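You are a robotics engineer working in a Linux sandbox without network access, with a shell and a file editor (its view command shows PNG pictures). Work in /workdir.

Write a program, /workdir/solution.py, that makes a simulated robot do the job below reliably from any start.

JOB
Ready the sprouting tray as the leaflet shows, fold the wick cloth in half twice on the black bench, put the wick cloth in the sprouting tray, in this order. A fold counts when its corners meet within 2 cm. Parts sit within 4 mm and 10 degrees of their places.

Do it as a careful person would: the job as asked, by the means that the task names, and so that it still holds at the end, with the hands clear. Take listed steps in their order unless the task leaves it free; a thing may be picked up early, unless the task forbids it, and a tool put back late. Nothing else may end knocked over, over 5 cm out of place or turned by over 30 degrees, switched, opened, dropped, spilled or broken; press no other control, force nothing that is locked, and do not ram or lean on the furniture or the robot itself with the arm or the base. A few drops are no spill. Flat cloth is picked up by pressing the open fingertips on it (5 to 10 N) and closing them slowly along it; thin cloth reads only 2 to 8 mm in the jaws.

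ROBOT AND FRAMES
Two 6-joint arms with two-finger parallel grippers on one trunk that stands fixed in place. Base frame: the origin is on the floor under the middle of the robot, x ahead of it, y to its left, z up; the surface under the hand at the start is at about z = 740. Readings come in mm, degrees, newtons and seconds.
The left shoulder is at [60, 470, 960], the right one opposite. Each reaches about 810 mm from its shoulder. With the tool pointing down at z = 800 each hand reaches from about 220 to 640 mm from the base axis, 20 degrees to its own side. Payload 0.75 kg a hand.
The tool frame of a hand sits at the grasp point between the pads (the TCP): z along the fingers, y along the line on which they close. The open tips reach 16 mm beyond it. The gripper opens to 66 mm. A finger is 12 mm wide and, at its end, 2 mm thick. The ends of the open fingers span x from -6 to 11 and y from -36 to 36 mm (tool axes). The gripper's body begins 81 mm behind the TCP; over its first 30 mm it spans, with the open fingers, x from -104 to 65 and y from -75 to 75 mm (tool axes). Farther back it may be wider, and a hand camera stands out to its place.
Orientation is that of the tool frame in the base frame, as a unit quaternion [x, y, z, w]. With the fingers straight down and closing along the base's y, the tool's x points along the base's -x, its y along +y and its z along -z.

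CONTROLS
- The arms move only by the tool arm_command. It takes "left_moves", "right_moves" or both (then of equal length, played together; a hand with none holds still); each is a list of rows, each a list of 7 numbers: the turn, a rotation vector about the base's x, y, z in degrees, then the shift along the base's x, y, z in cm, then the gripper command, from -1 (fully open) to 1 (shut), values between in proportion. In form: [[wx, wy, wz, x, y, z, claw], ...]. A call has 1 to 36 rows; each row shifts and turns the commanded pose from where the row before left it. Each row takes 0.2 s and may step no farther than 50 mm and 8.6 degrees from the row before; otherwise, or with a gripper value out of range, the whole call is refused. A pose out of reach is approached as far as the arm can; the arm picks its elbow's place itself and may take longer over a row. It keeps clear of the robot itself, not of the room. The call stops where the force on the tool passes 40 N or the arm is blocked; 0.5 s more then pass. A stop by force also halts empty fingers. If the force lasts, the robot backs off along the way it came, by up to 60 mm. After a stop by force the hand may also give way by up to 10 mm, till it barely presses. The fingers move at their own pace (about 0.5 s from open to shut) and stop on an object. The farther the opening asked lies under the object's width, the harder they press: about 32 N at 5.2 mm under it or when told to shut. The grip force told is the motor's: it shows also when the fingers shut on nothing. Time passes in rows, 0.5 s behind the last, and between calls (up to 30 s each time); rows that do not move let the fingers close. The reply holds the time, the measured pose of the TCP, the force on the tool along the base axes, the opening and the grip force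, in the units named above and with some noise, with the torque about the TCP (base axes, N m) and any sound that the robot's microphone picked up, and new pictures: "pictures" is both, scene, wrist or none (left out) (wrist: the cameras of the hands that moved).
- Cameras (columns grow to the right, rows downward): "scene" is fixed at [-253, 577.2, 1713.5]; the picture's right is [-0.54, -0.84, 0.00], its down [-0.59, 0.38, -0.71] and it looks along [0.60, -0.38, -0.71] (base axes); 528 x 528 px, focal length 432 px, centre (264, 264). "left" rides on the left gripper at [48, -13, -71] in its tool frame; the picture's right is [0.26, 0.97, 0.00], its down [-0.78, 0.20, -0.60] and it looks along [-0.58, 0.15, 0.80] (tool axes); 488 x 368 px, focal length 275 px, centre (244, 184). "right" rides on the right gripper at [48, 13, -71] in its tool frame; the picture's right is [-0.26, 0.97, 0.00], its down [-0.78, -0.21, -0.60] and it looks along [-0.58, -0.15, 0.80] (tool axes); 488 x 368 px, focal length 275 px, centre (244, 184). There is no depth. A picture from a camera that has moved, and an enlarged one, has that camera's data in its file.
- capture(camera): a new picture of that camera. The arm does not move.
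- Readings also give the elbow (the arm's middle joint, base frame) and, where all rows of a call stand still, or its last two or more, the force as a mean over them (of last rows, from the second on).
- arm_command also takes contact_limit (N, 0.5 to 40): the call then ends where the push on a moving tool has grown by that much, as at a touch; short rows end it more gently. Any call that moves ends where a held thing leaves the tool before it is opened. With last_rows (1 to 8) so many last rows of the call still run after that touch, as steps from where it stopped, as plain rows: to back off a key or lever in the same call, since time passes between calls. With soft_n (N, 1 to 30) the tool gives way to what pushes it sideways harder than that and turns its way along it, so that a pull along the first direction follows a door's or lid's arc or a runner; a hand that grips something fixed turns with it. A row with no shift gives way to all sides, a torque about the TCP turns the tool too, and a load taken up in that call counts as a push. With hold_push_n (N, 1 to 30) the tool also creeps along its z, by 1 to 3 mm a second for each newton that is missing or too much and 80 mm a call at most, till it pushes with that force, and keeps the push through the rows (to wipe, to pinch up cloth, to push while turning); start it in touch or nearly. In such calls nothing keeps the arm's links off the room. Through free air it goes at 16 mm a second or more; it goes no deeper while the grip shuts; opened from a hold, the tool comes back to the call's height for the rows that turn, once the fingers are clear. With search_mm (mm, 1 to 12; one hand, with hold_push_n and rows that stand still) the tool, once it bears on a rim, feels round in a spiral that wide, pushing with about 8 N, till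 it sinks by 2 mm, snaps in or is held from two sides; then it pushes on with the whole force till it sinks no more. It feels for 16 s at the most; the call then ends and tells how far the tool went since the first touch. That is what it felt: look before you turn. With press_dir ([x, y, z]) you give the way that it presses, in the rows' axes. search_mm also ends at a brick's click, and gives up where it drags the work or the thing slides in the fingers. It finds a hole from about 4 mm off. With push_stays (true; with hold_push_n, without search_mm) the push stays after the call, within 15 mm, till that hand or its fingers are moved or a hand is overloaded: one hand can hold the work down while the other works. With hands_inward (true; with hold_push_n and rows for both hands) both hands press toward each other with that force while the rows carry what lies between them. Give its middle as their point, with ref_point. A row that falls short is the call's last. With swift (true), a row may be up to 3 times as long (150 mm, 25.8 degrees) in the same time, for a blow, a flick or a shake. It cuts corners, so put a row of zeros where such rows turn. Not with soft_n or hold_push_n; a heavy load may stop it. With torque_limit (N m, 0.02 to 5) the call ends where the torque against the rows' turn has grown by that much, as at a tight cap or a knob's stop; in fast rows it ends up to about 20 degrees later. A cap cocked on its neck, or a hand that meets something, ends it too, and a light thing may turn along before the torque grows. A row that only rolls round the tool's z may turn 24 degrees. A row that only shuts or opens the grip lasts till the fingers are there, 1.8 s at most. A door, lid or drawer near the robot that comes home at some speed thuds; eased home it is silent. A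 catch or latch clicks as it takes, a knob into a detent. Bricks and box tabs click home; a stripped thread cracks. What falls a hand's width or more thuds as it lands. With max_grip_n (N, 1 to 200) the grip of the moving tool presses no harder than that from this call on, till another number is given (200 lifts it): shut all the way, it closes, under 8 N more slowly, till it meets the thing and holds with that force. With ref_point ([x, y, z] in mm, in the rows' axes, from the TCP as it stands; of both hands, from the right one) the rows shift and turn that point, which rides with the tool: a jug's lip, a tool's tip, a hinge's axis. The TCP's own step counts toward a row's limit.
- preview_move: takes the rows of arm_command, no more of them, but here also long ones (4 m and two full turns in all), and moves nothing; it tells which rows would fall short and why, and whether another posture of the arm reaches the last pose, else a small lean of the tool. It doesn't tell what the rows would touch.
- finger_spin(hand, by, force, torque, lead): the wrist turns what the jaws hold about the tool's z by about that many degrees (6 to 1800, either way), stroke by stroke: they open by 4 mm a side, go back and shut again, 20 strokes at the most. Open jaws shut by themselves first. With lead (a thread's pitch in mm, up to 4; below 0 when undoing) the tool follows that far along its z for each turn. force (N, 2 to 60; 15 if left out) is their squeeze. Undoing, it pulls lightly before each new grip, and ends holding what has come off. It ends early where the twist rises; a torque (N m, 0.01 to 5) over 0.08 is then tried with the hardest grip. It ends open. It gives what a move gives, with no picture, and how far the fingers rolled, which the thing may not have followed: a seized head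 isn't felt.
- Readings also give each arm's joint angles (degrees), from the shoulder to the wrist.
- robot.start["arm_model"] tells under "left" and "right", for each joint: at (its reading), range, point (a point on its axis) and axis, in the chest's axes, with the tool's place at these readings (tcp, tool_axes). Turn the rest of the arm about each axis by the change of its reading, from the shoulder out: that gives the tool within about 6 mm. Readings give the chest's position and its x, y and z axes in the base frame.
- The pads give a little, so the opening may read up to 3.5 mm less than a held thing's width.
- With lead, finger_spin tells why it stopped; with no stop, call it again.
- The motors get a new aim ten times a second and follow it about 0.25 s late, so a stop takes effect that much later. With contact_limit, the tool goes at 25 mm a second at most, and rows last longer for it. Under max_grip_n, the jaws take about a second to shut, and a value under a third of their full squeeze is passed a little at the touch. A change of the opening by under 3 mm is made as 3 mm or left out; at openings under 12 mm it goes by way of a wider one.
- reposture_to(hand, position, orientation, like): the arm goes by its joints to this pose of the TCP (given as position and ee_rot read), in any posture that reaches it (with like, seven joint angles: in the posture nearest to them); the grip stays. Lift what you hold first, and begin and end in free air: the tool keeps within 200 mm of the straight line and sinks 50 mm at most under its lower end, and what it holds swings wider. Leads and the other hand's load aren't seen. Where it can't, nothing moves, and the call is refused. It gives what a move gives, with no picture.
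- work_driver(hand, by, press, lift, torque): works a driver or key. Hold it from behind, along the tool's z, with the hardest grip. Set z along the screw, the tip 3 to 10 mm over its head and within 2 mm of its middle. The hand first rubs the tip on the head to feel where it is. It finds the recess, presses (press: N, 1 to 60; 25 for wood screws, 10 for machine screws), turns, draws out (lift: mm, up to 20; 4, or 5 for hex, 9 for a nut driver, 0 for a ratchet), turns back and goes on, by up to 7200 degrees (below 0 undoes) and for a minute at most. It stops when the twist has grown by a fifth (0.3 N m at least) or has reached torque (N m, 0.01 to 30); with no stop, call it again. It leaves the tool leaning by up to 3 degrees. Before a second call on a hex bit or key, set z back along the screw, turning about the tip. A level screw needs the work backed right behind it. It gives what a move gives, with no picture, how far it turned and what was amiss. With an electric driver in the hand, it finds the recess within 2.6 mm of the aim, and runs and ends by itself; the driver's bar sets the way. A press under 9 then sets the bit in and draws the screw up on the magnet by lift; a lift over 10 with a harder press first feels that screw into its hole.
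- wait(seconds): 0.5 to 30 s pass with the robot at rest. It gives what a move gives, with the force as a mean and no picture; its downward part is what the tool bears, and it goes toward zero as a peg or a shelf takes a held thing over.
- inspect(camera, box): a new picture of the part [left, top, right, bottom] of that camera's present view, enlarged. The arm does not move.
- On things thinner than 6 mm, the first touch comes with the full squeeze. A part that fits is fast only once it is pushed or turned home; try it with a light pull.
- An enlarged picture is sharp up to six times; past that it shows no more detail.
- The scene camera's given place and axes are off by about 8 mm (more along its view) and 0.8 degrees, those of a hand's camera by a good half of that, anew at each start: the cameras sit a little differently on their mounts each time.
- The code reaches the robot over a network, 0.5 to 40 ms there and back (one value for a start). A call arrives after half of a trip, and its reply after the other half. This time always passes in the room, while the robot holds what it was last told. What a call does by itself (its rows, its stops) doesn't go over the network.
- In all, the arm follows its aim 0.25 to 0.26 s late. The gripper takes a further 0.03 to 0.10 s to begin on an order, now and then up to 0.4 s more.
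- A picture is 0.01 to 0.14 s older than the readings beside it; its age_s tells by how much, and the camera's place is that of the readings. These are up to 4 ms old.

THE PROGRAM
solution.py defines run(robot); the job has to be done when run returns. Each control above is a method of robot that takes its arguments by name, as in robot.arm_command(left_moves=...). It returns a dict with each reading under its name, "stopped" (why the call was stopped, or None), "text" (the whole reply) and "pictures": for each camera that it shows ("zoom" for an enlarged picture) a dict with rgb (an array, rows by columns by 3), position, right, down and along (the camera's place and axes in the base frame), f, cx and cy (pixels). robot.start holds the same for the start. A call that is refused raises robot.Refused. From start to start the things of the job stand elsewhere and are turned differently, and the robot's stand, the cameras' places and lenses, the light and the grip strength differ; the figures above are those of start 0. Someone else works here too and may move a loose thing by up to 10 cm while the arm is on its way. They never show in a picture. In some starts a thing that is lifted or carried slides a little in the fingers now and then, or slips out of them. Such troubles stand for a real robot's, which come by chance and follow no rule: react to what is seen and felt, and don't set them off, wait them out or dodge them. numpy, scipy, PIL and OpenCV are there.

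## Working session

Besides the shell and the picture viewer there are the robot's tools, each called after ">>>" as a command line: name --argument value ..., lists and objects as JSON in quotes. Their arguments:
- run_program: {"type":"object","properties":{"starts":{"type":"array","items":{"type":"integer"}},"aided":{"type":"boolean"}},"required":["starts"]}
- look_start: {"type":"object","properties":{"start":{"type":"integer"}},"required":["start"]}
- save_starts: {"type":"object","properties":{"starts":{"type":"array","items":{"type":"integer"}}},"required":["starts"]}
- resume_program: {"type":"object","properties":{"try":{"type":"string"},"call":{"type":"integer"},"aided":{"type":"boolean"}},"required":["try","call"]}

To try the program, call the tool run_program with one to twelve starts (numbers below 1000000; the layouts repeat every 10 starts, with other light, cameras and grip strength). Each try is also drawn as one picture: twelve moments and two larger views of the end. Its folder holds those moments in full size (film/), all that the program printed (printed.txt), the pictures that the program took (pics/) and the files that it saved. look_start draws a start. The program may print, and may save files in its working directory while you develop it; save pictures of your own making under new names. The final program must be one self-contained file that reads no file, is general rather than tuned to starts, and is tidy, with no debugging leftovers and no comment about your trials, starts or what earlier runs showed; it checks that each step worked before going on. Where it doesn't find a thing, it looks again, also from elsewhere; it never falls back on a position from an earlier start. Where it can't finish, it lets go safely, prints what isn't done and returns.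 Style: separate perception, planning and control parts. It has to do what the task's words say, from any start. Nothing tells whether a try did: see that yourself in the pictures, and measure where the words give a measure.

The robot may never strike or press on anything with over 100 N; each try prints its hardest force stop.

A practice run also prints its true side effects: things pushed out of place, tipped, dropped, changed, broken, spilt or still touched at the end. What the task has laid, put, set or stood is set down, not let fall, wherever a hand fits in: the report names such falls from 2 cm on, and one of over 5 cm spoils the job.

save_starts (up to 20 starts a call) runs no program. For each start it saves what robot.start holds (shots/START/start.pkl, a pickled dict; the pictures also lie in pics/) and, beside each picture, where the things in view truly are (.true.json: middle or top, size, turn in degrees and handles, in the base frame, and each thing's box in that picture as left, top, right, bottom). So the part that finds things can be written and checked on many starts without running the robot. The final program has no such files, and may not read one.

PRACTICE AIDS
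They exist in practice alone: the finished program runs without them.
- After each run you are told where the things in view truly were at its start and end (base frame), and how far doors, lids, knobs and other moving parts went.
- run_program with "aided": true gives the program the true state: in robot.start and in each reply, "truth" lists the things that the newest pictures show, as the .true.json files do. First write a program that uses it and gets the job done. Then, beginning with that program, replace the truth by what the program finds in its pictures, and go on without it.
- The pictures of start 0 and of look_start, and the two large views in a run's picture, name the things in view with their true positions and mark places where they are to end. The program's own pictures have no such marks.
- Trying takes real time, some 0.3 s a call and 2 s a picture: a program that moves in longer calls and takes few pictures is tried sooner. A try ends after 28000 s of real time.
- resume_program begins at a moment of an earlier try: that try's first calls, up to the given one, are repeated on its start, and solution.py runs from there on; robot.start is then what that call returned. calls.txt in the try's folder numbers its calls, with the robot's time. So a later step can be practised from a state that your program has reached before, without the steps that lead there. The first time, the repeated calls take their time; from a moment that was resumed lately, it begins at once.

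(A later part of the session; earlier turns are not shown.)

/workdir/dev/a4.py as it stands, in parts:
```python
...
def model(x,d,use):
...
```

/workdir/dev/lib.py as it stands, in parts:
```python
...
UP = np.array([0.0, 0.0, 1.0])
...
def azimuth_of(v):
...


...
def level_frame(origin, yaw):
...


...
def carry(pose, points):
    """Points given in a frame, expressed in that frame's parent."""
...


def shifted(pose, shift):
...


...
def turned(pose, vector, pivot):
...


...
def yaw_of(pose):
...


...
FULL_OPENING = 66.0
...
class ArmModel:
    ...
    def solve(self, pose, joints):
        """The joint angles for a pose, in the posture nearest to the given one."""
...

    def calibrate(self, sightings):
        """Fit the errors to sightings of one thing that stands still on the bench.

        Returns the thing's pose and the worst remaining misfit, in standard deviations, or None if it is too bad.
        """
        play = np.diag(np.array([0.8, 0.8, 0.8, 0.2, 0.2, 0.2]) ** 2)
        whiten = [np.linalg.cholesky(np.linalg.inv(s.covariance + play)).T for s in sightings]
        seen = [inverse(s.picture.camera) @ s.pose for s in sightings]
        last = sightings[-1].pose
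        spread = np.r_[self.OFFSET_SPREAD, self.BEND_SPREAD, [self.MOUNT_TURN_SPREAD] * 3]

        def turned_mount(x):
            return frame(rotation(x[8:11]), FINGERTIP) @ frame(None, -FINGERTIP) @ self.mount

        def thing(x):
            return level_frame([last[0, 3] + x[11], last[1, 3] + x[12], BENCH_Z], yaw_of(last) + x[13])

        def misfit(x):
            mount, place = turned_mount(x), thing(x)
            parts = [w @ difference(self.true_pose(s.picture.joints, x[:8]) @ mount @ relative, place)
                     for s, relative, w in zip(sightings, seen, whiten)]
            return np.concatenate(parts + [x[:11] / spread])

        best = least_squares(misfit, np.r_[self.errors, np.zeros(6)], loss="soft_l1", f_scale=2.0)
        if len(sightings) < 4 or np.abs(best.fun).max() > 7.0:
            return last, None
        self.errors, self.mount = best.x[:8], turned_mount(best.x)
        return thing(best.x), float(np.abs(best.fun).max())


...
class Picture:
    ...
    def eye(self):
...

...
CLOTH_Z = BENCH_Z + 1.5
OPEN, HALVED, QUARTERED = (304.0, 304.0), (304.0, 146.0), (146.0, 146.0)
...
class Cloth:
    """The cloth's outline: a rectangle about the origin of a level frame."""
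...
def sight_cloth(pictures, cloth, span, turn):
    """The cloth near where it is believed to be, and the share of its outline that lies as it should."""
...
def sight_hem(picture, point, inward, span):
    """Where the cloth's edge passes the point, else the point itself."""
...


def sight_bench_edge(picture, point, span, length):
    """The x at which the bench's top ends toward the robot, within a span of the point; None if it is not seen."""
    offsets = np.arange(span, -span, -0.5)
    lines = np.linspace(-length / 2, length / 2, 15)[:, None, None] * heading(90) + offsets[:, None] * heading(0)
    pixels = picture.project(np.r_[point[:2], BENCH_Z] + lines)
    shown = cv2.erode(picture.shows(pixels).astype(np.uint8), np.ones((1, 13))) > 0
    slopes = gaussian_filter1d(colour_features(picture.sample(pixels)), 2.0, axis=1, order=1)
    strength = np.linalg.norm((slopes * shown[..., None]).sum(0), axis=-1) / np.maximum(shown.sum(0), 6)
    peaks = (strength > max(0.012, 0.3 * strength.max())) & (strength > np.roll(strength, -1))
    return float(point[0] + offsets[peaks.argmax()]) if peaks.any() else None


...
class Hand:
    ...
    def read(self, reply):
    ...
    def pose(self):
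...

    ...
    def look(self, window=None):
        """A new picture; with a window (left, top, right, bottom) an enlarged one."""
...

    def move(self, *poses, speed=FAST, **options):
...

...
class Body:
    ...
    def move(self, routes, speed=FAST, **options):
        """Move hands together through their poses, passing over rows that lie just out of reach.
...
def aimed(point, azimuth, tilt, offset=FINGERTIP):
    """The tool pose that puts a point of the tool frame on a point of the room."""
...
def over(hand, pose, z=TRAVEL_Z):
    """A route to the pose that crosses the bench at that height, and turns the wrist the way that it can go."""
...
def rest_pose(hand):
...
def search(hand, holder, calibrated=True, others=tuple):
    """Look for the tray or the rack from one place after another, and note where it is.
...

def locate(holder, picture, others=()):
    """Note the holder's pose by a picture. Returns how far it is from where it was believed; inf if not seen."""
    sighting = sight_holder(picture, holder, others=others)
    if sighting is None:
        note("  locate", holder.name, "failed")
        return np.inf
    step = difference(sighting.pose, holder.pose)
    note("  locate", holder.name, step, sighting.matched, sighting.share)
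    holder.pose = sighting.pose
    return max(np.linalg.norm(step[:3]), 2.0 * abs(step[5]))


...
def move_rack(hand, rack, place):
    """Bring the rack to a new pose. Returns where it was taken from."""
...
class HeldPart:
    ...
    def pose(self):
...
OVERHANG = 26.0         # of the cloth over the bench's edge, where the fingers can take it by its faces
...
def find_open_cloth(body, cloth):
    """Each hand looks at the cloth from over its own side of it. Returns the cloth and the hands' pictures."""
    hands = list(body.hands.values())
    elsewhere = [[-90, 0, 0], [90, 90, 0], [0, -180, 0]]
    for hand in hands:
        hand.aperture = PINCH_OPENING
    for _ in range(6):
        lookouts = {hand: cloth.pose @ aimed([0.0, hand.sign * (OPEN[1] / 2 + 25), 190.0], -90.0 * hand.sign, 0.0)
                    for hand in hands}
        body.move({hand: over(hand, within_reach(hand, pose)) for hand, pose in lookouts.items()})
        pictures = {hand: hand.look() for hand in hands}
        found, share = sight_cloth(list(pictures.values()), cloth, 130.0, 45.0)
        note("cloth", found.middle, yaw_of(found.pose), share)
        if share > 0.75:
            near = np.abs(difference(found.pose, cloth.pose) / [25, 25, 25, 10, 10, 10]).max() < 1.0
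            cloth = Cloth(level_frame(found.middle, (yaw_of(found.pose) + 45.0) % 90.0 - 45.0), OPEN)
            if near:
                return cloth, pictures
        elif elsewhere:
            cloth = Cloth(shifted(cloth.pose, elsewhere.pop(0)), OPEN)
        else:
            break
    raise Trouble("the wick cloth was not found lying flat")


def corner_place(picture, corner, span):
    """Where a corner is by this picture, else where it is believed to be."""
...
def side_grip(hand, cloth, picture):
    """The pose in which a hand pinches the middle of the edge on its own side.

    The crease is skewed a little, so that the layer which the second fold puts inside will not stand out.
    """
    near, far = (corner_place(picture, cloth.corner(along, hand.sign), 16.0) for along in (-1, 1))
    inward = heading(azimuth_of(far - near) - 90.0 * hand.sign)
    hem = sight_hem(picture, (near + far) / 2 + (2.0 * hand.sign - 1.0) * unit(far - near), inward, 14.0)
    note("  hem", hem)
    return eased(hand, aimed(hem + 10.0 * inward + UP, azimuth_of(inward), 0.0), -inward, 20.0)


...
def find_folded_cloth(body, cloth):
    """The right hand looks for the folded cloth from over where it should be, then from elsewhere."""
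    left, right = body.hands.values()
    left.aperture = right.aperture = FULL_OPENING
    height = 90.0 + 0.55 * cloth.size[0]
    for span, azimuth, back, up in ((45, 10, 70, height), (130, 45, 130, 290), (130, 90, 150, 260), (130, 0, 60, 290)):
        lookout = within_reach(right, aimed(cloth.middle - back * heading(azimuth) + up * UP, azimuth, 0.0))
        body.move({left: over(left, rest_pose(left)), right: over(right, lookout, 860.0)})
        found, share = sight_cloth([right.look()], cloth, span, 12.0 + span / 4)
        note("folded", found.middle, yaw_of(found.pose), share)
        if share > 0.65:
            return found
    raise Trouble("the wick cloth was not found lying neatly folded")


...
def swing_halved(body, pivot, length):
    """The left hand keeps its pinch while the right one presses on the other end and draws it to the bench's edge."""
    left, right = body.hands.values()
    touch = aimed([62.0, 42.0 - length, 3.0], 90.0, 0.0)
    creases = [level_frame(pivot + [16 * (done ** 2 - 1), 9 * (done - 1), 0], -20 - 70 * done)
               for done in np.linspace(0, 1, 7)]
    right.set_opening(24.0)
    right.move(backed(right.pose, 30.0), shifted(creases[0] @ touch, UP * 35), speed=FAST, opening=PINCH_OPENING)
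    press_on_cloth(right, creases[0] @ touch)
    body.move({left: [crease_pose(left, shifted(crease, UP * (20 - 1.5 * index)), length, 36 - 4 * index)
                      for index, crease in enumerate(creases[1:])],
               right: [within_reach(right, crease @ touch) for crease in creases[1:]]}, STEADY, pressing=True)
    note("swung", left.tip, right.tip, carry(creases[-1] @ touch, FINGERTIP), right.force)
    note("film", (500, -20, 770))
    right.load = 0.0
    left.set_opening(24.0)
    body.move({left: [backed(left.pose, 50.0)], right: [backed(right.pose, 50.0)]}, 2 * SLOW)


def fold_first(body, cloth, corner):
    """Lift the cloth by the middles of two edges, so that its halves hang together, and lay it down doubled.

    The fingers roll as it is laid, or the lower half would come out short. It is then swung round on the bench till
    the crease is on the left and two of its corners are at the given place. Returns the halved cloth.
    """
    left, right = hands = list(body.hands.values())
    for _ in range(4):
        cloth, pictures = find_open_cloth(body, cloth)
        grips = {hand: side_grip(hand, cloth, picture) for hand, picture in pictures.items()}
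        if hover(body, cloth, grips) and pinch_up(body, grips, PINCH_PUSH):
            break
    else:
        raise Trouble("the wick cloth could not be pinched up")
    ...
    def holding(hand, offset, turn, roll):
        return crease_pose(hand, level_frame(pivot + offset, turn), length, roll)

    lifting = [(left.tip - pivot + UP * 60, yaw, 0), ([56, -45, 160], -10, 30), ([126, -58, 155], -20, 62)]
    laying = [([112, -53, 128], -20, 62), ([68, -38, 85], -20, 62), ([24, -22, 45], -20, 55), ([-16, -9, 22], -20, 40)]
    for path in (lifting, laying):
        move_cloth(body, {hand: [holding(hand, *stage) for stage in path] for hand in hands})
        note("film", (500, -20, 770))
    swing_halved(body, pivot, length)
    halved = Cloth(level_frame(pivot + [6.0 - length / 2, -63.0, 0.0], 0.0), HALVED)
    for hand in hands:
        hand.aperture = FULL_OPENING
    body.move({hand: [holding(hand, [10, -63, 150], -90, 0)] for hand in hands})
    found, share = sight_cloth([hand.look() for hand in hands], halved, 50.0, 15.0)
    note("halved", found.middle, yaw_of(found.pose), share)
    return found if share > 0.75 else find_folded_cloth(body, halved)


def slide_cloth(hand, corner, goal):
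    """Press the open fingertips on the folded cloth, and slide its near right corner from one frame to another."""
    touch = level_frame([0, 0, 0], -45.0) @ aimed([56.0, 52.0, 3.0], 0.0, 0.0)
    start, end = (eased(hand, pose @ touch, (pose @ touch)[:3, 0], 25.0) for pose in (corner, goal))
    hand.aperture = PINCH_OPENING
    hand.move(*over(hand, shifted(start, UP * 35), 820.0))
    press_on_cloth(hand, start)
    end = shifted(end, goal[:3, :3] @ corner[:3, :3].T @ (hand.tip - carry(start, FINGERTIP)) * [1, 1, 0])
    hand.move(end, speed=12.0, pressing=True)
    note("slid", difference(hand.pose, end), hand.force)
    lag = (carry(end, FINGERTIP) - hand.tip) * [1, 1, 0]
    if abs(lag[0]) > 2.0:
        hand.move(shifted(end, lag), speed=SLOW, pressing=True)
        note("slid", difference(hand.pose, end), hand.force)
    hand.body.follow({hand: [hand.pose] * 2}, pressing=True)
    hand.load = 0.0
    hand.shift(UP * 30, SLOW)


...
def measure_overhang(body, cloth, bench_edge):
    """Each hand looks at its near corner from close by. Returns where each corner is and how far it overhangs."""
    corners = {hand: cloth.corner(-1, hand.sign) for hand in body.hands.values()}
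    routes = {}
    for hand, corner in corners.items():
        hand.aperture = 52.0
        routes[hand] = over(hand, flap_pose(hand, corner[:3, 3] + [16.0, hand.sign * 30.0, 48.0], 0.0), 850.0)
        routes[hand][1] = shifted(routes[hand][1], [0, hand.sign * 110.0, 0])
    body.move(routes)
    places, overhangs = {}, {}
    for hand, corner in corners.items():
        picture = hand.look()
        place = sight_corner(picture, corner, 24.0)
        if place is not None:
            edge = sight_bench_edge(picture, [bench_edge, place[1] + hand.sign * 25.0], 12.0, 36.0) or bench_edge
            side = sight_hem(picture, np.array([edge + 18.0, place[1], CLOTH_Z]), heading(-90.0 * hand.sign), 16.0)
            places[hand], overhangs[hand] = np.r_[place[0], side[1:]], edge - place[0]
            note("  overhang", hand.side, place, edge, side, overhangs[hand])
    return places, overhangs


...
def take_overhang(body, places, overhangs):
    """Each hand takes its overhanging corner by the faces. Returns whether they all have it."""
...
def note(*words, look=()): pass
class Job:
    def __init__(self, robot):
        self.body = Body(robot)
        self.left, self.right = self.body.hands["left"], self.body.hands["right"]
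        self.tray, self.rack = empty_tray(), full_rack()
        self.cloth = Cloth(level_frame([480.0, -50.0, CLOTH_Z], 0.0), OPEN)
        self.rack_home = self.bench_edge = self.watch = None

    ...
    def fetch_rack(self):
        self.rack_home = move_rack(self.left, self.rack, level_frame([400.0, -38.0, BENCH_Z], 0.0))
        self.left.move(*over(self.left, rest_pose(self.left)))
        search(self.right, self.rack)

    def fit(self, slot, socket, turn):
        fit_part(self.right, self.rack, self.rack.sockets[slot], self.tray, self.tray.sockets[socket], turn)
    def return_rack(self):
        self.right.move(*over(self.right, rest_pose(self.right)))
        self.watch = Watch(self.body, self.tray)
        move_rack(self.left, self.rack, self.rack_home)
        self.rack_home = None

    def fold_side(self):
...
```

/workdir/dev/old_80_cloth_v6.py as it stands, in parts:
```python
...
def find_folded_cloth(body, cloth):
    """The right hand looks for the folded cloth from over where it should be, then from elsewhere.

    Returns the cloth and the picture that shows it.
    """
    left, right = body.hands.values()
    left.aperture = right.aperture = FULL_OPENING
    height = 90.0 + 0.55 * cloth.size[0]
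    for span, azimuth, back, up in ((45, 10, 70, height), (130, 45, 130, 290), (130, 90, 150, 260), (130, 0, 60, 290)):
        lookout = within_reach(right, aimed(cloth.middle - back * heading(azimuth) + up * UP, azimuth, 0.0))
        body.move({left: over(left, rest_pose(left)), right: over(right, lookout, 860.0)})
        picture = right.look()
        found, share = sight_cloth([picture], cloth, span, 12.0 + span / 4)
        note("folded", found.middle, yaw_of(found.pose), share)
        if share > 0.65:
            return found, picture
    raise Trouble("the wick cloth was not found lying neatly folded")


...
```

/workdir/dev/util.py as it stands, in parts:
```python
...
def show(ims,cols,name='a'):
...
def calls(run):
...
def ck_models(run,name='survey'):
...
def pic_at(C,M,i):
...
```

```bash
cd /workdir && for r in $(ls runs); do if [ -f runs/$r/notes.txt ] && grep -q "== done fetch" runs/$r/notes.txt; then echo "--- $r"; grep -A400 "== fetch" runs/$r/notes.txt | grep -B400 -m1 "== done fetch" | grep -i "locate\|done" | cut -c1-170| tail -4; fi; done | tail -60; grep -h "calibrated" runs/*/notes.txt | cut -c1-170 | tail -20
```

```text
--- 011_start2
[22 34s]   locate socket block [ 0.1 -0.5 -0.9 -0.4 -0.5  0. ] 111 0.90
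[24 35s]   locate socket block [ 0.3  1.2 -0.3  0.4 -0.4 -0.1] 168 0.73
[33 52s]   locate socket block [-0.9 -1.3 -1.5  0.  -0.4  0.3] 95 0.85
[36 59s] == done fetch 
--- 013_start3
[22 26s]   locate socket block [ 0.4  0.7 -0.8 -0.1 -0.3  0. ] 146 0.92
[24 28s]   locate socket block [-0.6  0.  -0.2  0.2 -0.1 -0.1] 166 0.76
[33 46s]   locate socket block [ 0.2  1.8 -0.2  0.  -0.4  0.3] 174 0.91
[36 53s] == done fetch 
--- 062_start17
[22 26s]   locate socket block [ 1.3  0.5 -0.7  0.  -0.5 -0.1] 148 0.99
[24 28s]   locate socket block [ 0.   0.3  0.7  0.1 -0.2  0. ] 192 0.83
[36 47s]   locate socket block [-1.1 -0.1 -0.3  0.2 -0.3  0.2] 151 0.96
[40 55s] == done fetch 
[21 23s] calibrated left 6 [ 0.  -0.  -0.3  1.9 -1.2  0.5 -0.4  0.8] 2.70 [559.5 212.7 740. ] [0.72, 0.81, 0.81, 0.81, 0.73, 0.79]
[21 23s] calibrated right 6 [ 0.   0.1 -0.4  1.7  3.9  0.6  0.2  0.1] 2.84 [ 594.  -355.7  740. ] [0.75, 0.88, 0.92, 0.9, 0.92, 0.91]
[19 26s] calibrated left 6 [-0.  -0.2  0.2  5.2 -0.8 -0.8  0.1 -0.1] 2.16 [506.6 205.  740. ] [0.72, 0.76, 0.89, 0.87, 0.83, 0.76]
[19 26s] calibrated right 6 [-0.  -0.   0.1  1.3 -0.1  2.1 -0.   0. ] 0.85 [ 613.  -421.4  740. ] [0.71, 0.82, 0.81, 0.9, 0.88, 0.87]
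[19 22s] calibrated left 6 [-0.  -0.3  0.2 -0.8 -0.4  1.5  0.3 -0.2] 1.82 [573.5 247.4 740. ] [0.79, 0.88, 0.92, 0.88, 0.84, 0.88]
[19 22s] calibrated right 6 [-0.  -0.2  0.4  1.1 -1.2  3.6  0.1 -0.1] 3.28 [ 599.6 -384.3  740. ] [0.74, 0.87, 0.85, 0.88, 0.9, 0.93]
[19 22s] calibrated left 6 [ 0.  -0.2  0.1 -0.2 -0.9  1.7  0.3 -0.1] 1.68 [604.7 263.  740. ]
[19 22s] calibrated right 6 [-0.  -0.3  0.2  1.7 -1.1 -0.1 -0.   0.4] 3.92 [ 675.6 -372.3  740. ]
[19 22s] calibrated left 6 [ 0.  -0.1 -0.  -0.2 -0.9  1.8  0.3 -0.2] 1.79 [605.7 262.6 740. ]
[19 22s] calibrated right 6 [-0.  -0.2  0.1  1.7 -1.  -0.  -0.   0.3] 4.06 [ 675.9 -372.4  740. ]
[19 29s] calibrated left 6 [ 0.  -0.5  0.5  3.7 -0.4 -0.8  0.3 -0. ] 1.90 [559.1 225.2 740. ]
[19 29s] calibrated right 6 [-0.   0.2 -0.1 -2.6 -1.6  2.1 -0.1 -0.1] 3.76 [ 647.  -371.8  740. ]
```

```bash
cd /workdir && python3 dev/mont.py a 3 1.0 runs/091_start6/pics/036_left.png runs/091_start6/pics/037_right.png runs/091_start6/pics/063_zoom.png runs/091_start6/pics/067_left.png runs/091_start6/pics/068_right.png runs/091_start6/pics/069_zoom.png; grep -n "locate\|== " runs/062_start17/notes.txt | cut -c1-130 | head -70; cat src/30_things.py | sed -n 1,201p | grep -n "def \|class "
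```

```text
1:[0 0s] == survey
5:[20 22s] == done survey {'left': array([ 0. , -0.2,  0.1, -0.2, -0.9,  1.7,  0.3, -0.1]), 'right': array([-0. , -0.3,  0.2,  1.7
6:[20 22s] == fetch
7:[22 26s]   locate socket block [ 1.3  0.5 -0.7  0.  -0.5 -0.1] 148 0.99
8:[24 28s]   locate socket block [ 0.   0.3  0.7  0.1 -0.2  0. ] 192 0.83
15:[36 47s]   locate socket block [-1.1 -0.1 -0.3  0.2 -0.3  0.2] 151 0.96
16:[40 55s] == done fetch 
17:[40 55s] == feeder1
18:[42 58s]   locate socket block [ 2.3  0.5 -1.6  0.3 -0.7 -0.2] 98 0.91
19:[44 59s]   locate socket block [-0.8  0.6  1.7 -0.3  0.1 -0.3] 146 0.81
25:[50 72s]   locate sprouting tray [ 0.9  0.2 -0.5  0.   0.2  0.2] 95 0.82
27:[52 74s]   locate sprouting tray [ 0.4  0.1  0.9 -0.  -0.4 -0.4] 111 0.80
33:[65 87s]   locate sprouting tray [1.8 0.6 0.3 0.2 1.  1.2] 215 0.91
35:[66 87s] == done feeder1 
36:[66 87s] == feeder2
37:[68 92s]   locate socket block [-0.2 -1.4 -1.1  0.1  0.2 -0.6] 43 0.90
38:[70 93s]   locate socket block [-0.2  0.5  1.   0.   0.1 -0.2] 127 0.92
43:[77 106s]   locate sprouting tray [-0.6 -0.1 -0.6 -0.3 -0.7  0.1] 210 0.99
45:[79 109s]   locate sprouting tray [ 0.3 -0.   0.3  0.1 -0.4  0. ] 123 0.89
50:[89 122s]   locate sprouting tray [-0.6 -0.5 -0.6  0.1  0.9 -0.3] 251 0.94
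52:[90 122s] == done feeder2 
53:[90 122s] == red
54:[92 126s]   locate socket block [ 0.1 -2.1 -0.2  0.  -0.5 -0.5] 269 0.79
55:[94 127s]   locate socket block [-0.3  0.8 -0.7  0.1  0.6  0.2] 177 0.68
60:[100 141s]   locate sprouting tray [ 1.   0.5  0.2 -0.1 -0.4  0.1] 107 0.93
62:[102 143s]   locate sprouting tray [-0.2 -0.2  0.9 -0.4  0.2 -0.4] 149 0.96
67:[112 154s]   locate sprouting tray [-0.3  0.2 -0.6  0.3  0.2  0.4] 233 0.81
69:[113 154s] == done red 
70:[113 154s] == purple
71:[115 158s]   locate socket block [-1.1 -1.2 -0.8 -0.5  0.3  0.4] 220 0.84
72:[117 160s]   locate socket block [ 1.7  0.2  0.1  0.3 -0.8  1. ] 137 0.81
77:[125 172s]   locate sprouting tray [-0.1 -0.2 -0.6  0.4 -0.3 -0.3] 101 0.99
79:[127 175s]   locate sprouting tray [ 0.1 -0.1  0.6 -0.   0.   0.2] 115 0.94
83:[135 184s]   locate sprouting tray [-2.6 -0.3  0.1 -0.   0.1 -0.2] 211 0.74
85:[136 184s] == done purple 
86:[136 184s] == stake
87:[138 189s]   locate socket block [ 0.1 -0.5 -0.7 -0.1  0.7 -0.6] 106 0.92
88:[140 190s]   locate socket block [ 0.7  0.3  0.5  0.2 -0.2  0.1] 109 0.92
94:[146 201s]   locate sprouting tray [ 1.2 -0.1 -1.  -0.2 -0.7 -0.2] 226 0.85
96:[148 204s]   locate sprouting tray [ 0.5 -0.2 -0.2 -0.3  0.2 -0.3] 182 0.70
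100:[155 216s]   locate sprouting tray [-1.5 -0.3  0.7  0.3  0.1  0.4] 257 0.68
102:[156 216s] == done stake 
103:[156 216s] == return
105:[160 230s]   locate socket block [ 2.2 -2.   1.4 -0.2 -0.3  0.1] 62 1.00
106:[162 232s]   locate socket block [ 1.3 -0.4 -0.2 -0.   0.1 -0.1] 56 0.97
113:[171 250s]   locate socket block [ 0.8  0.9 -1.4 -0.1  0.2 -0. ] 60 0.98
114:[172 250s] == done return 
115:[172 250s] == first
132:[198 295s] == done first 
133:[198 295s] == second
161:[230 349s] == done second 
162:[230 349s] == put
195:[276 428s] == done put 
10:class Kind:
22:def dial(name, colour):
42:class Socket:
48:    def seat(self):
52:class Holder:
55:    def __init__(self, name, body, sockets, ringed):
59:    def solids(self):
72:    def placed_solids(self):
75:    def marks(self):
81:def empty_tray():
89:def full_rack():
100:def colour_mask(picture, colour):
107:def colour_spots(picture, colour, z, sizes=(8.0, 60.0)):
117:def covered_area(picture, mask, middle, span):
123:def guess_poses(picture, holder):
152:def sight_holder(picture, holder, calibrated=True, others=(), anywhere=False):
157:    def refine(pose):
161:    def swept(pose, span=26.0, turn=9.0, step=2.0):
180:def sight_held(picture, kind, pose):
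196:def sight_seated(picture, kind, seat, others):
```

View /workdir/view/a.png

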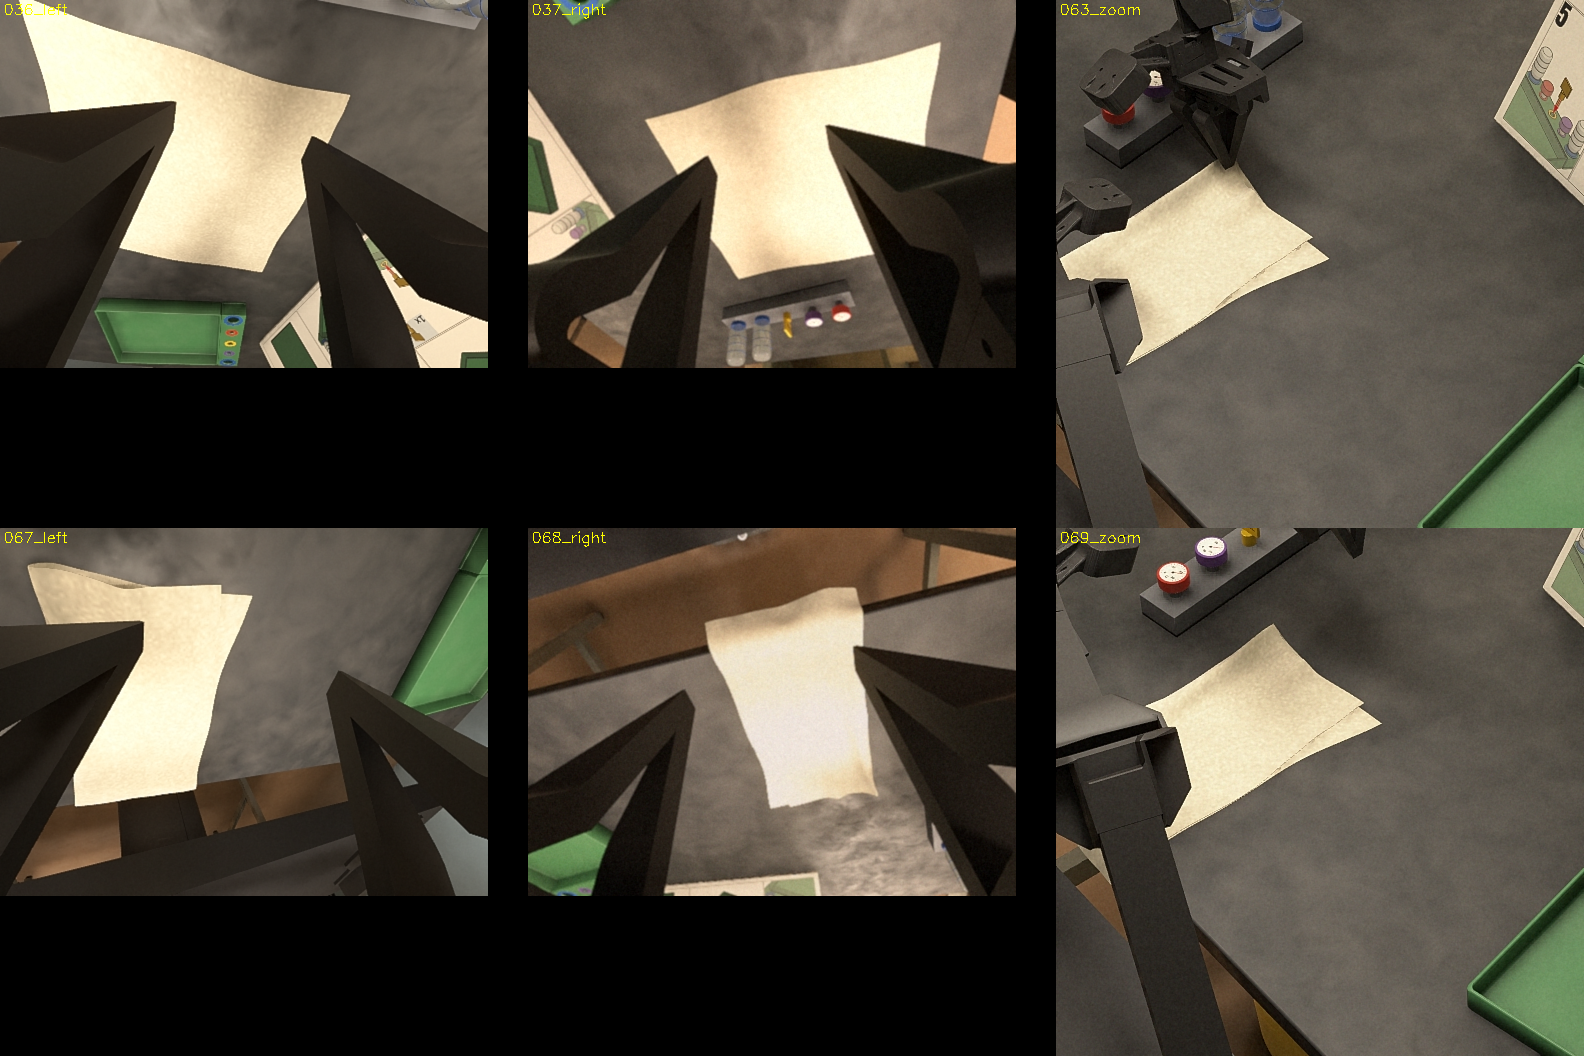

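```bash
cd /workdir && for r in 063 064 065 066 067 068 069 070 071 072; do d=$(ls -d runs/${r}_*); echo "--- $d"; grep -i "bench edge\|corner \|hem \|pinched\|swung\|halved\|overhang\|TRUE\|slid" $d/notes.txt | cut -c1-150 | sed 's/array//g' | head -22; done 2>/dev/null | grep -A24 "063\|069\|070\|071" | head -110
```

```text
--- runs/063_start17
[2 4s]    TRUE [[325,97,741],[333,-206,741],[637,-203,741],[629,99,741]] top 742 open 1.00 spread 433
[22 26s] bench edge 271.00
[25 31s]   corner [326.5  91.  741.5] [327.2  97.7 741.5]
[25 31s]   corner [630.3 101.6 741.5] [633.6 102.  741.5]
[25 31s]   hem [480.5  94.3 741.5]
[25 31s]   corner [ 337.1 -212.8  741.5] [ 332.1 -201.3  741.5]
[25 31s]   corner [ 640.9 -202.2  741.5] [ 636.4 -198.3  741.5]
[25 31s]   hem [ 484.3 -205.6  741.5]
[36 49s] pinched (([-1.8,  1.6, -1.8]), 5.1) (([ 1.7,  1.6, -1.2]), 4.0)
[39 60s]    TRUE [[563,-85,758],[261,-60,767],[253,-94,763],[554,-100,767]] top 913 open 0.15 spread 310
[41 64s]    TRUE [[553,5,741],[250,7,737],[244,-13,737],[545,-10,741]] top 762 open 0.53 spread 310
[45 70s]    TRUE [[553,3,741],[250,4,736],[245,-16,736],[545,-12,741]] top 767 open 0.54 spread 309
[46 70s] halved [393.3  57.8 741.5] 0.00 0.94
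[49 77s]   overhang left [246.9 106.5 741.5] 270.00 [288.  105.4 741.5] 23.07
[50 77s]   overhang right [241.7 -14.8 741.5] 264.00 [282.  -13.3 741.5] 22.32
[61 85s]    TRUE [[548,1,741],[259,10,726],[244,-2,751],[534,-20,741]] top 775 open 0.52 spread 304
[65 96s]    TRUE [[545,0,741],[400,70,792],[480,8,850],[530,-20,741]] top 875 open 0.31 spread 161
[66 96s]    TRUE [[545,0,741],[400,70,791],[480,8,850],[530,-20,741]] top 875 open 0.31 spread 161
[66 96s]   far corner [540.9 105.4 741.5] None
[66 96s]   corner [540.9 105.4 741.5] None
[66 96s]   far corner [535.7 -13.3 741.5] [527.4 -15.8 741.5]
[69 100s]    TRUE [[544,-1,741],[495,-5,754],[523,-5,772],[528,-21,741]] top 794 open 0.30 spread 49
--- runs/064_start17
[22 63s]    TRUE [[546,-77,741],[246,-46,735],[240,-71,732],[540,-90,741]] top 788 open 0.46 spread 306
--
--- runs/069_start17
[25 65s]    TRUE [[563,-80,760],[261,-62,762],[250,-109,764],[551,-106,767]] top 910 open 0.18 spread 314
[30 71s]    TRUE [[570,-85,768],[269,-68,751],[257,-96,756],[558,-108,777]] top 907 open 0.14 spread 313
[35 74s]    TRUE [[578,-59,741],[281,-65,741],[265,-87,741],[562,-99,752]] top 879 open 0.26 spread 314
[40 81s]    TRUE [[559,-10,741],[258,-23,740],[254,-42,740],[553,-13,741]] top 763 open 0.50 spread 307
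[43 85s]    TRUE [[560,-10,741],[257,-22,740],[254,-42,740],[555,-13,741]] top 756 open 0.55 spread 308
--- runs/070_start17
[22 26s]    TRUE [[325,97,741],[333,-206,741],[637,-203,741],[629,99,741]] top 742 open 1.00 spread 433
[22 26s] bench edge 271.00
[25 31s]   corner [333.9  95.8 741.5] [327.3  97.3 741.5]
[25 31s]   corner [637.9  97.  741.5] [633.1 101.7 741.5]
[25 31s]   hem [480.3  94.2 741.5]
[25 31s]   corner [ 335.1 -208.2  741.5] [ 332.  -201.7  741.5]
[25 31s]   corner [ 639.1 -207.   741.5] [ 636.6 -198.3  741.5]
[25 31s]   hem [ 484.4 -205.8  741.5]
[35 48s] pinched (([-0.8,  1.6, -1.8]), 4.0) (([ 1.9,  1.7, -1. ]), 4.2)
[37 54s]    TRUE [[653,76,756],[576,-216,758],[575,-225,770],[673,61,768]] top 902 open 0.16 spread 311
[39 58s]    TRUE [[649,81,741],[553,-205,741],[555,-210,741],[645,79,742]] top 776 open 0.50 spread 306
[41 66s]    TRUE [[554,-14,741],[252,8,739],[253,-12,740],[550,-9,742]] top 762 open 0.51 spread 303
[45 76s]    TRUE [[554,-15,741],[251,7,739],[252,-14,739],[550,-11,742]] top 769 open 0.53 spread 304
[46 76s] halved [401.5  60.6 741.5] 0.00 0.98
--- runs/071_start17
[22 26s]    TRUE [[325,97,741],[333,-206,741],[637,-203,741],[629,99,741]] top 742 open 1.00 spread 433
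[22 26s] bench edge 271.00
[25 31s]   corner [329.1  95.6 741.5] [327.1  97.5 741.5]
[25 31s]   corner [633.  100.9 741.5] [633.7 101.9 741.5]
[25 31s]   hem [480.5  94.2 741.5]
[25 31s]   corner [ 334.4 -208.3  741.5] [ 331.7 -201.7  741.5]
[25 31s]   corner [ 638.3 -203.   741.5] [ 636.3 -198.5  741.5]
[25 31s]   hem [ 484.  -205.9  741.5]
[33 47s] pinched (([-0.5, -0.7, -1.8]), 4.2) (([ 0.6,  3.4, -1. ]), 4.0)
[35 53s]    TRUE [[651,77,756],[565,-213,756],[566,-221,769],[673,61,768]] top 902 open 0.14 spread 310
[37 57s]    TRUE [[635,84,741],[542,-204,741],[541,-207,742],[631,81,742]] top 774 open 0.50 spread 306
[42 71s] swung [527.7 120.  752.9] [291.4  52.  742.4] [287.   56.  744.5] [ -3.5 -11.4  13.3]
[43 71s]    TRUE [[558,-9,741],[257,-16,740],[253,-16,741],[553,-4,742]] top 765 open 0.50 spread 305
[47 77s]    TRUE [[559,-13,741],[256,-17,740],[252,-17,741],[554,-9,742]] top 756 open 0.53 spread 307
[48 77s] halved [402.2  57.8 741.5] 2.00 0.98
[52 84s]   overhang left [254.9 135.  741.5] 270.00 [288.  132.9 741.5] 15.13
[53 84s]   overhang right [251.5 -14.  741.5] 264.50 [282.5 -13.5 741.5] 12.98
[58 95s] slid [ 6.4 -4.2 -2.8 -0.2 -0.2 -0.8] [ 7.8 10.4  2.2]
[59 96s] slid [-0.9 -1.4 -2.8 -0.5  0.  -0.8] [-1.8 -9.9  7.8]
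[63 103s]    TRUE [[546,-20,741],[245,-18,732],[242,-18,731],[541,-16,742]] top 756 open 0.52 spread 304
[63 103s]   overhang left [243.7 141.7 741.5] 270.00 [288.  129.  741.5] 26.26
[64 103s]   overhang right [238.3 -18.6 741.5] 265.00 [283.  -13.6 741.5] 26.71
--- runs/072_start17
[50 0s]    TRUE [[545,-20,741],[259,2,749],[259,2,749],[540,-16,742]] top 762 open 0.50 spread 287
```

```bash
cd /workdir && cp src/80_cloth.py dev/old_80_cloth_v7.py && python3 - <<'E'
import re
def sub(path, old, new):
    s=open(path).read(); assert s.count(old)==1,(path,old[:60],s.count(old)); open(path,'w').write(s.replace(old,new))
sub('src/10_model.py','''    def calibrate(self, sightings):''','''    def swivel(self, angle):
        """Take the whole arm to stand turned by this much more. Returns the change to what it has seen so far."""
        self.errors[0] += angle * self.axes[0, 2]
        return turned(np.eye(4), UP * angle, self.points[0])

    def calibrate(self, sightings):''')
sub('src/70_parts.py','''def locate(holder, picture, others=()):''','''def align_arms(body, place, mismatches):
    """Swivel both arms' models till they agree on a place, which the left hand twice saw off by a mismatch.

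    Mismatches that differ mean that the thing was moved in between. Returns the change to what each hand has seen.
    """
    if np.linalg.norm(mismatches[0] - mismatches[1]) < 10.0:
        mismatch = np.mean(mismatches, 0)
    else:
        mismatch = min(mismatches, key=np.linalg.norm)
    hands = list(body.hands.values())
    levers = np.array([hand.sign * np.cross(UP, place - hand.model.shoulder)[:2] for hand in hands]).T
    angles = np.degrees(np.linalg.solve(levers, -mismatch[:2])) * (np.linalg.norm(mismatch) < 50.0)
    note("aligned", *mismatches, angles)
    return [hand.model.swivel(angle) for hand, angle in zip(hands, angles)]


def locate(holder, picture, others=()):''')
sub('src/90_run.py','''        self.left.move(*over(self.left, rest_pose(self.left)))
        search(self.right, self.rack)
''','''        self.left.move(*over(self.left, rest_pose(self.left)))
        by_left = self.rack.pose[:3, 3]
        self.mismatch = by_left - search(self.right, self.rack).pose[:3, 3]
''')
sub('src/90_run.py','''        move_rack(self.left, self.rack, self.rack_home)
        self.rack_home = None
''','''        by_right = self.rack.pose[:3, 3]
        by_left = move_rack(self.left, self.rack, self.rack_home)[:3, 3]
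        left_change, right_change = align_arms(self.body, by_right, (self.mismatch, by_left - by_right))
        self.rack.pose, self.tray.pose = left_change @ self.rack.pose, right_change @ self.tray.pose
''')
sub('src/90_run.py','self.rack_home = self.bench_edge = self.watch = None','self.rack_home = self.mismatch = self.bench_edge = self.watch = None')
p='src/80_cloth.py'
sub(p,'''    near, far = (corner_place(picture, cloth.corner(along, hand.sign), 16.0) for along in (-1, 1))
''','''    cloth, _ = sight_cloth([picture], cloth, 20.0, 4.0)
    near, far = (corner_place(picture, cloth.corner(along, hand.sign), 18.0) for along in (-1, 1))
''')
sub(p,'touch = aimed([62.0, 42.0 - length, 3.0], 90.0, 0.0)','touch = aimed([62.0, 55.0 - length, 3.0], 90.0, 0.0)')
sub(p,'''    halved = Cloth(level_frame(pivot + [6.0 - length / 2, -63.0, 0.0], 0.0), HALVED)
    for hand in hands:
        hand.aperture = FULL_OPENING
    body.move({hand: [holding(hand, [10, -63, 150], -90, 0)] for hand in hands})
    found, share = sight_cloth([hand.look() for hand in hands], halved, 50.0, 15.0)
    note("halved", found.middle, yaw_of(found.pose), share)
    return found if share > 0.75 else find_folded_cloth(body, halved)
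''','''    return Cloth(level_frame(pivot + [12.0 - length / 2, -63.0, 0.0], 0.0), HALVED)
''')
sub(p,'Returns the halved cloth.\n','Returns where it should lie.\n')
sub(p,'''        found, share = sight_cloth([right.look()], cloth, span, 12.0 + span / 4)
        note("folded", found.middle, yaw_of(found.pose), share)
        if share > 0.65:
            return found
''','''        picture = right.look()
        found, share = sight_cloth([picture], cloth, span, 12.0 + span / 4)
        note("folded", found.middle, yaw_of(found.pose), share)
        if share > 0.65:
            return by_far_end(picture, found) if cloth.size == HALVED else found
''')
sub('src/40_cloth.py','''def sight_bench_edge(''','''def by_far_end(picture, cloth):
    """The cloth, placed along its length by its far end; the near one looks short where it droops."""
    along = cloth.pose[:3, 0]
    ends = carry(cloth.pose, [[cloth.size[0] / 2, across, 0.0] for across in (-40.0, -20.0, 0.0)])
    shift = np.median([(sight_hem(picture, end, -along, 22.0) - end) @ along for end in ends])
    note("  far end", shift)
    return Cloth(shifted(cloth.pose, shift * along), cloth.size)


def sight_bench_edge(''')
sub(p,'''def slide_cloth(hand, corner, goal):
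    """Press the open fingertips on the folded cloth, and slide its near right corner from one frame to another."""
    touch = level_frame([0, 0, 0], -45.0) @ aimed([56.0, 52.0, 3.0], 0.0, 0.0)
''','''def slide_cloth(hand, corner, goal, bench_edge):
    """Press the open fingertips on the folded cloth, and slide its near right corner from one frame to another."""
    touch = level_frame([0, 0, 0], -45.0) @ aimed([max(OVERHANG, bench_edge - corner[0, 3]) + 30.0, 52.0, 3.0], 0.0, 0.0)
''')
sub(p,'[bench_edge, place[1] + hand.sign * 25.0], 12.0, 36.0)','[bench_edge, place[1] + hand.sign * 25.0], 18.0, 36.0)')
sub(p,'''    for _ in range(6):
        corner = cloth.corner(-1, -1)
        if abs(bench_edge - corner[0, 3] - OVERHANG) < 22.0 and abs(yaw_of(cloth.pose)) < 10.0:
            places, overhangs = measure_overhang(body, cloth, bench_edge)
            if len(places) < 2:
                cloth = find_folded_cloth(body, cloth)
                continue
            if 20.0 < overhangs[right] < 34.0 and 17.0 < overhangs[left] < 42.0:
                if take_overhang(body, places, overhangs):
                    return cloth, places
                continue
            corner = level_frame(places[right], azimuth_of(places[left] - places[right]) - 45.0)
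            goal = level_frame(places[right] + [overhangs[right] - OVERHANG + 2.0, 0, 0], 45.0)
        else:
            goal = level_frame([bench_edge - OVERHANG - 1.0, side, CLOTH_Z], 45.0)
        left.move(*over(left, rest_pose(left)))
        slide_cloth(right, corner, goal)
''','''    for _ in range(7):
        cloth = find_folded_cloth(body, cloth)
        corner, goal = cloth.corner(-1, -1), level_frame([bench_edge - OVERHANG, side, CLOTH_Z], 45.0)
        note("by length", bench_edge - corner[0, 3])
        if 14.0 < bench_edge - corner[0, 3] < 37.0 and abs(yaw_of(cloth.pose)) < 10.0 and abs(corner[1, 3] - side) < 45.0:
            places, overhangs = measure_overhang(body, cloth, bench_edge)
            if len(places) == 2 and 20.0 < overhangs[right] < 34.0 and 17.0 < overhangs[left] < 42.0:
                if take_overhang(body, places, overhangs):
                    return cloth, places
                continue
            if len(places) == 2:
                corner = level_frame(places[right], azimuth_of(places[left] - places[right]) - 45.0)
                goal = level_frame(places[right] + [overhangs[right] - OVERHANG + 2.0, 0, 0], 45.0)
            left.move(*over(left, rest_pose(left)))
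        slide_cloth(right, corner, goal, bench_edge)
''')
E
cat > dev/cfg.py <<'E'
import os
def queued():
    n=int(max(os.listdir('/workdir/runs'))[:3]); return QUEUE[max(0,min(len(QUEUE)-1,n-Q0))]
RESUME=None; PLAN=['survey','fetch','return','first','second','put']; FILM=True
E
dev/build.sh dev/debug.py dev/cfg.py; python3 dev/undef.py solution.py
cat > dev/n2.py <<'E'
from util import *
import lib
lib.note=lambda *a,**k: print('   ',*a)
for run,idx in (('091_start6',[(30,'left'),(31,'right')]),):
    C=calls(run); M,s=ck_models(run)
    for i,h in idx:
        p=pic_at(C,M,i); cl=Cloth(level_frame([499.6,-19.3,741.5],0.43),OPEN)
        t=time.time(); c,sh=sight_cloth([p],cl,20.,4.); print(h,c.middle,yaw_of(c.pose),sh,time.time()-t)
        for a in(-1,1): corner_place(p,c.corner(a,1 if h=='left' else -1),18.)
    p=pic_at(C,M,105); c,sh=sight_cloth([p],Cloth(level_frame([380,40,741.5],0),HALVED),45,23); print(c.middle,sh); c=by_far_end(p,c); print(c.corner(1,-1)[:3,3])
    show([p.rgb],1)
E
cd dev && python3 n2.py
```

```text
undefined {'Q0', 'QUEUE'}
unused ['run', 'truth', 'run', 'queued', 'queued']
left [471.2 -19.3 741.5] -0.57 1.0 0.07104754447937012
      corner [320.72 134.2  741.5 ] [314.79 137.92 741.5 ]
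      corner [624.7  131.18 741.5 ] [621.39 136.05 741.5 ]
right [505.2 -19.3 741.5] -2.57 0.9714285714285714 0.053740501403808594
      corner [ 346.54 -164.33  741.5 ] [ 344.76 -163.53  741.5 ]
      corner [ 650.23 -177.96  741.5 ] [ 649.62 -166.24  741.5 ]
[365.95  31.55 741.5 ] 1.0
      far end 0.0
[514.92 -47.45 741.5 ]
```

>>> run_program --starts '[6]' --aided true

```text
start 6: the program ran to its end; ended at 244 s after 162 calls; force stops 0; side effects: none; picture: runs/092_start6/film.png
truly, at the start (base frame, mm): sprouting tray middle [531.0, -383.0, 753.0], turned -79.0 degrees; drip feeder middle [660.0, 251.0, 789.0], turned -82.0 degrees; dial thermometer middle [470.0, 225.0, 769.0], turned -82.0 degrees; name stake middle [565.0, 238.0, 774.0], turned -82.0 degrees; moisture meter middle [518.0, 232.0, 769.0], turned -82.0 degrees; drip feeder middle [613.0, 244.0, 789.0], turned -82.0 degrees; wick cloth middle [486.0, -6.0, 740.0], its own corners [[325.0, 147.0, 741.0], [333.0, -156.0, 741.0], [637.0, -153.0, 741.0], [629.0, 149.0, 741.0]], 100% lying open; black bench top [615.0, -45.0, 740.0], turned -90.0 degrees; sprouting tray top [510.0, -387.0, 744.0], turned -79.0 degrees
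truly, at the end (base frame, mm): sprouting tray middle [531.0, -383.0, 753.0], turned -79.0 degrees; drip feeder middle [660.0, 246.0, 789.0], turned -82.0 degrees; dial thermometer middle [469.0, 219.0, 769.0], turned -82.0 degrees; name stake middle [565.0, 233.0, 774.0], turned -83.0 degrees; moisture meter middle [517.0, 227.0, 769.0], turned -76.0 degrees; drip feeder middle [612.0, 239.0, 789.0], turned -82.0 degrees; wick cloth middle [495.0, -389.0, 749.0], its own corners [[547.0, -303.0, 745.0], [540.0, -328.0, 755.0], [547.0, -298.0, 750.0], [545.0, -307.0, 746.0]], 27% lying open; black bench top [615.0, -45.0, 740.0], turned -90.0 degrees; sprouting tray top [510.0, -387.0, 744.0], turned -79.0 degrees; socket block middle [564.0, 233.0, 753.0], turned -82.0 degrees
```

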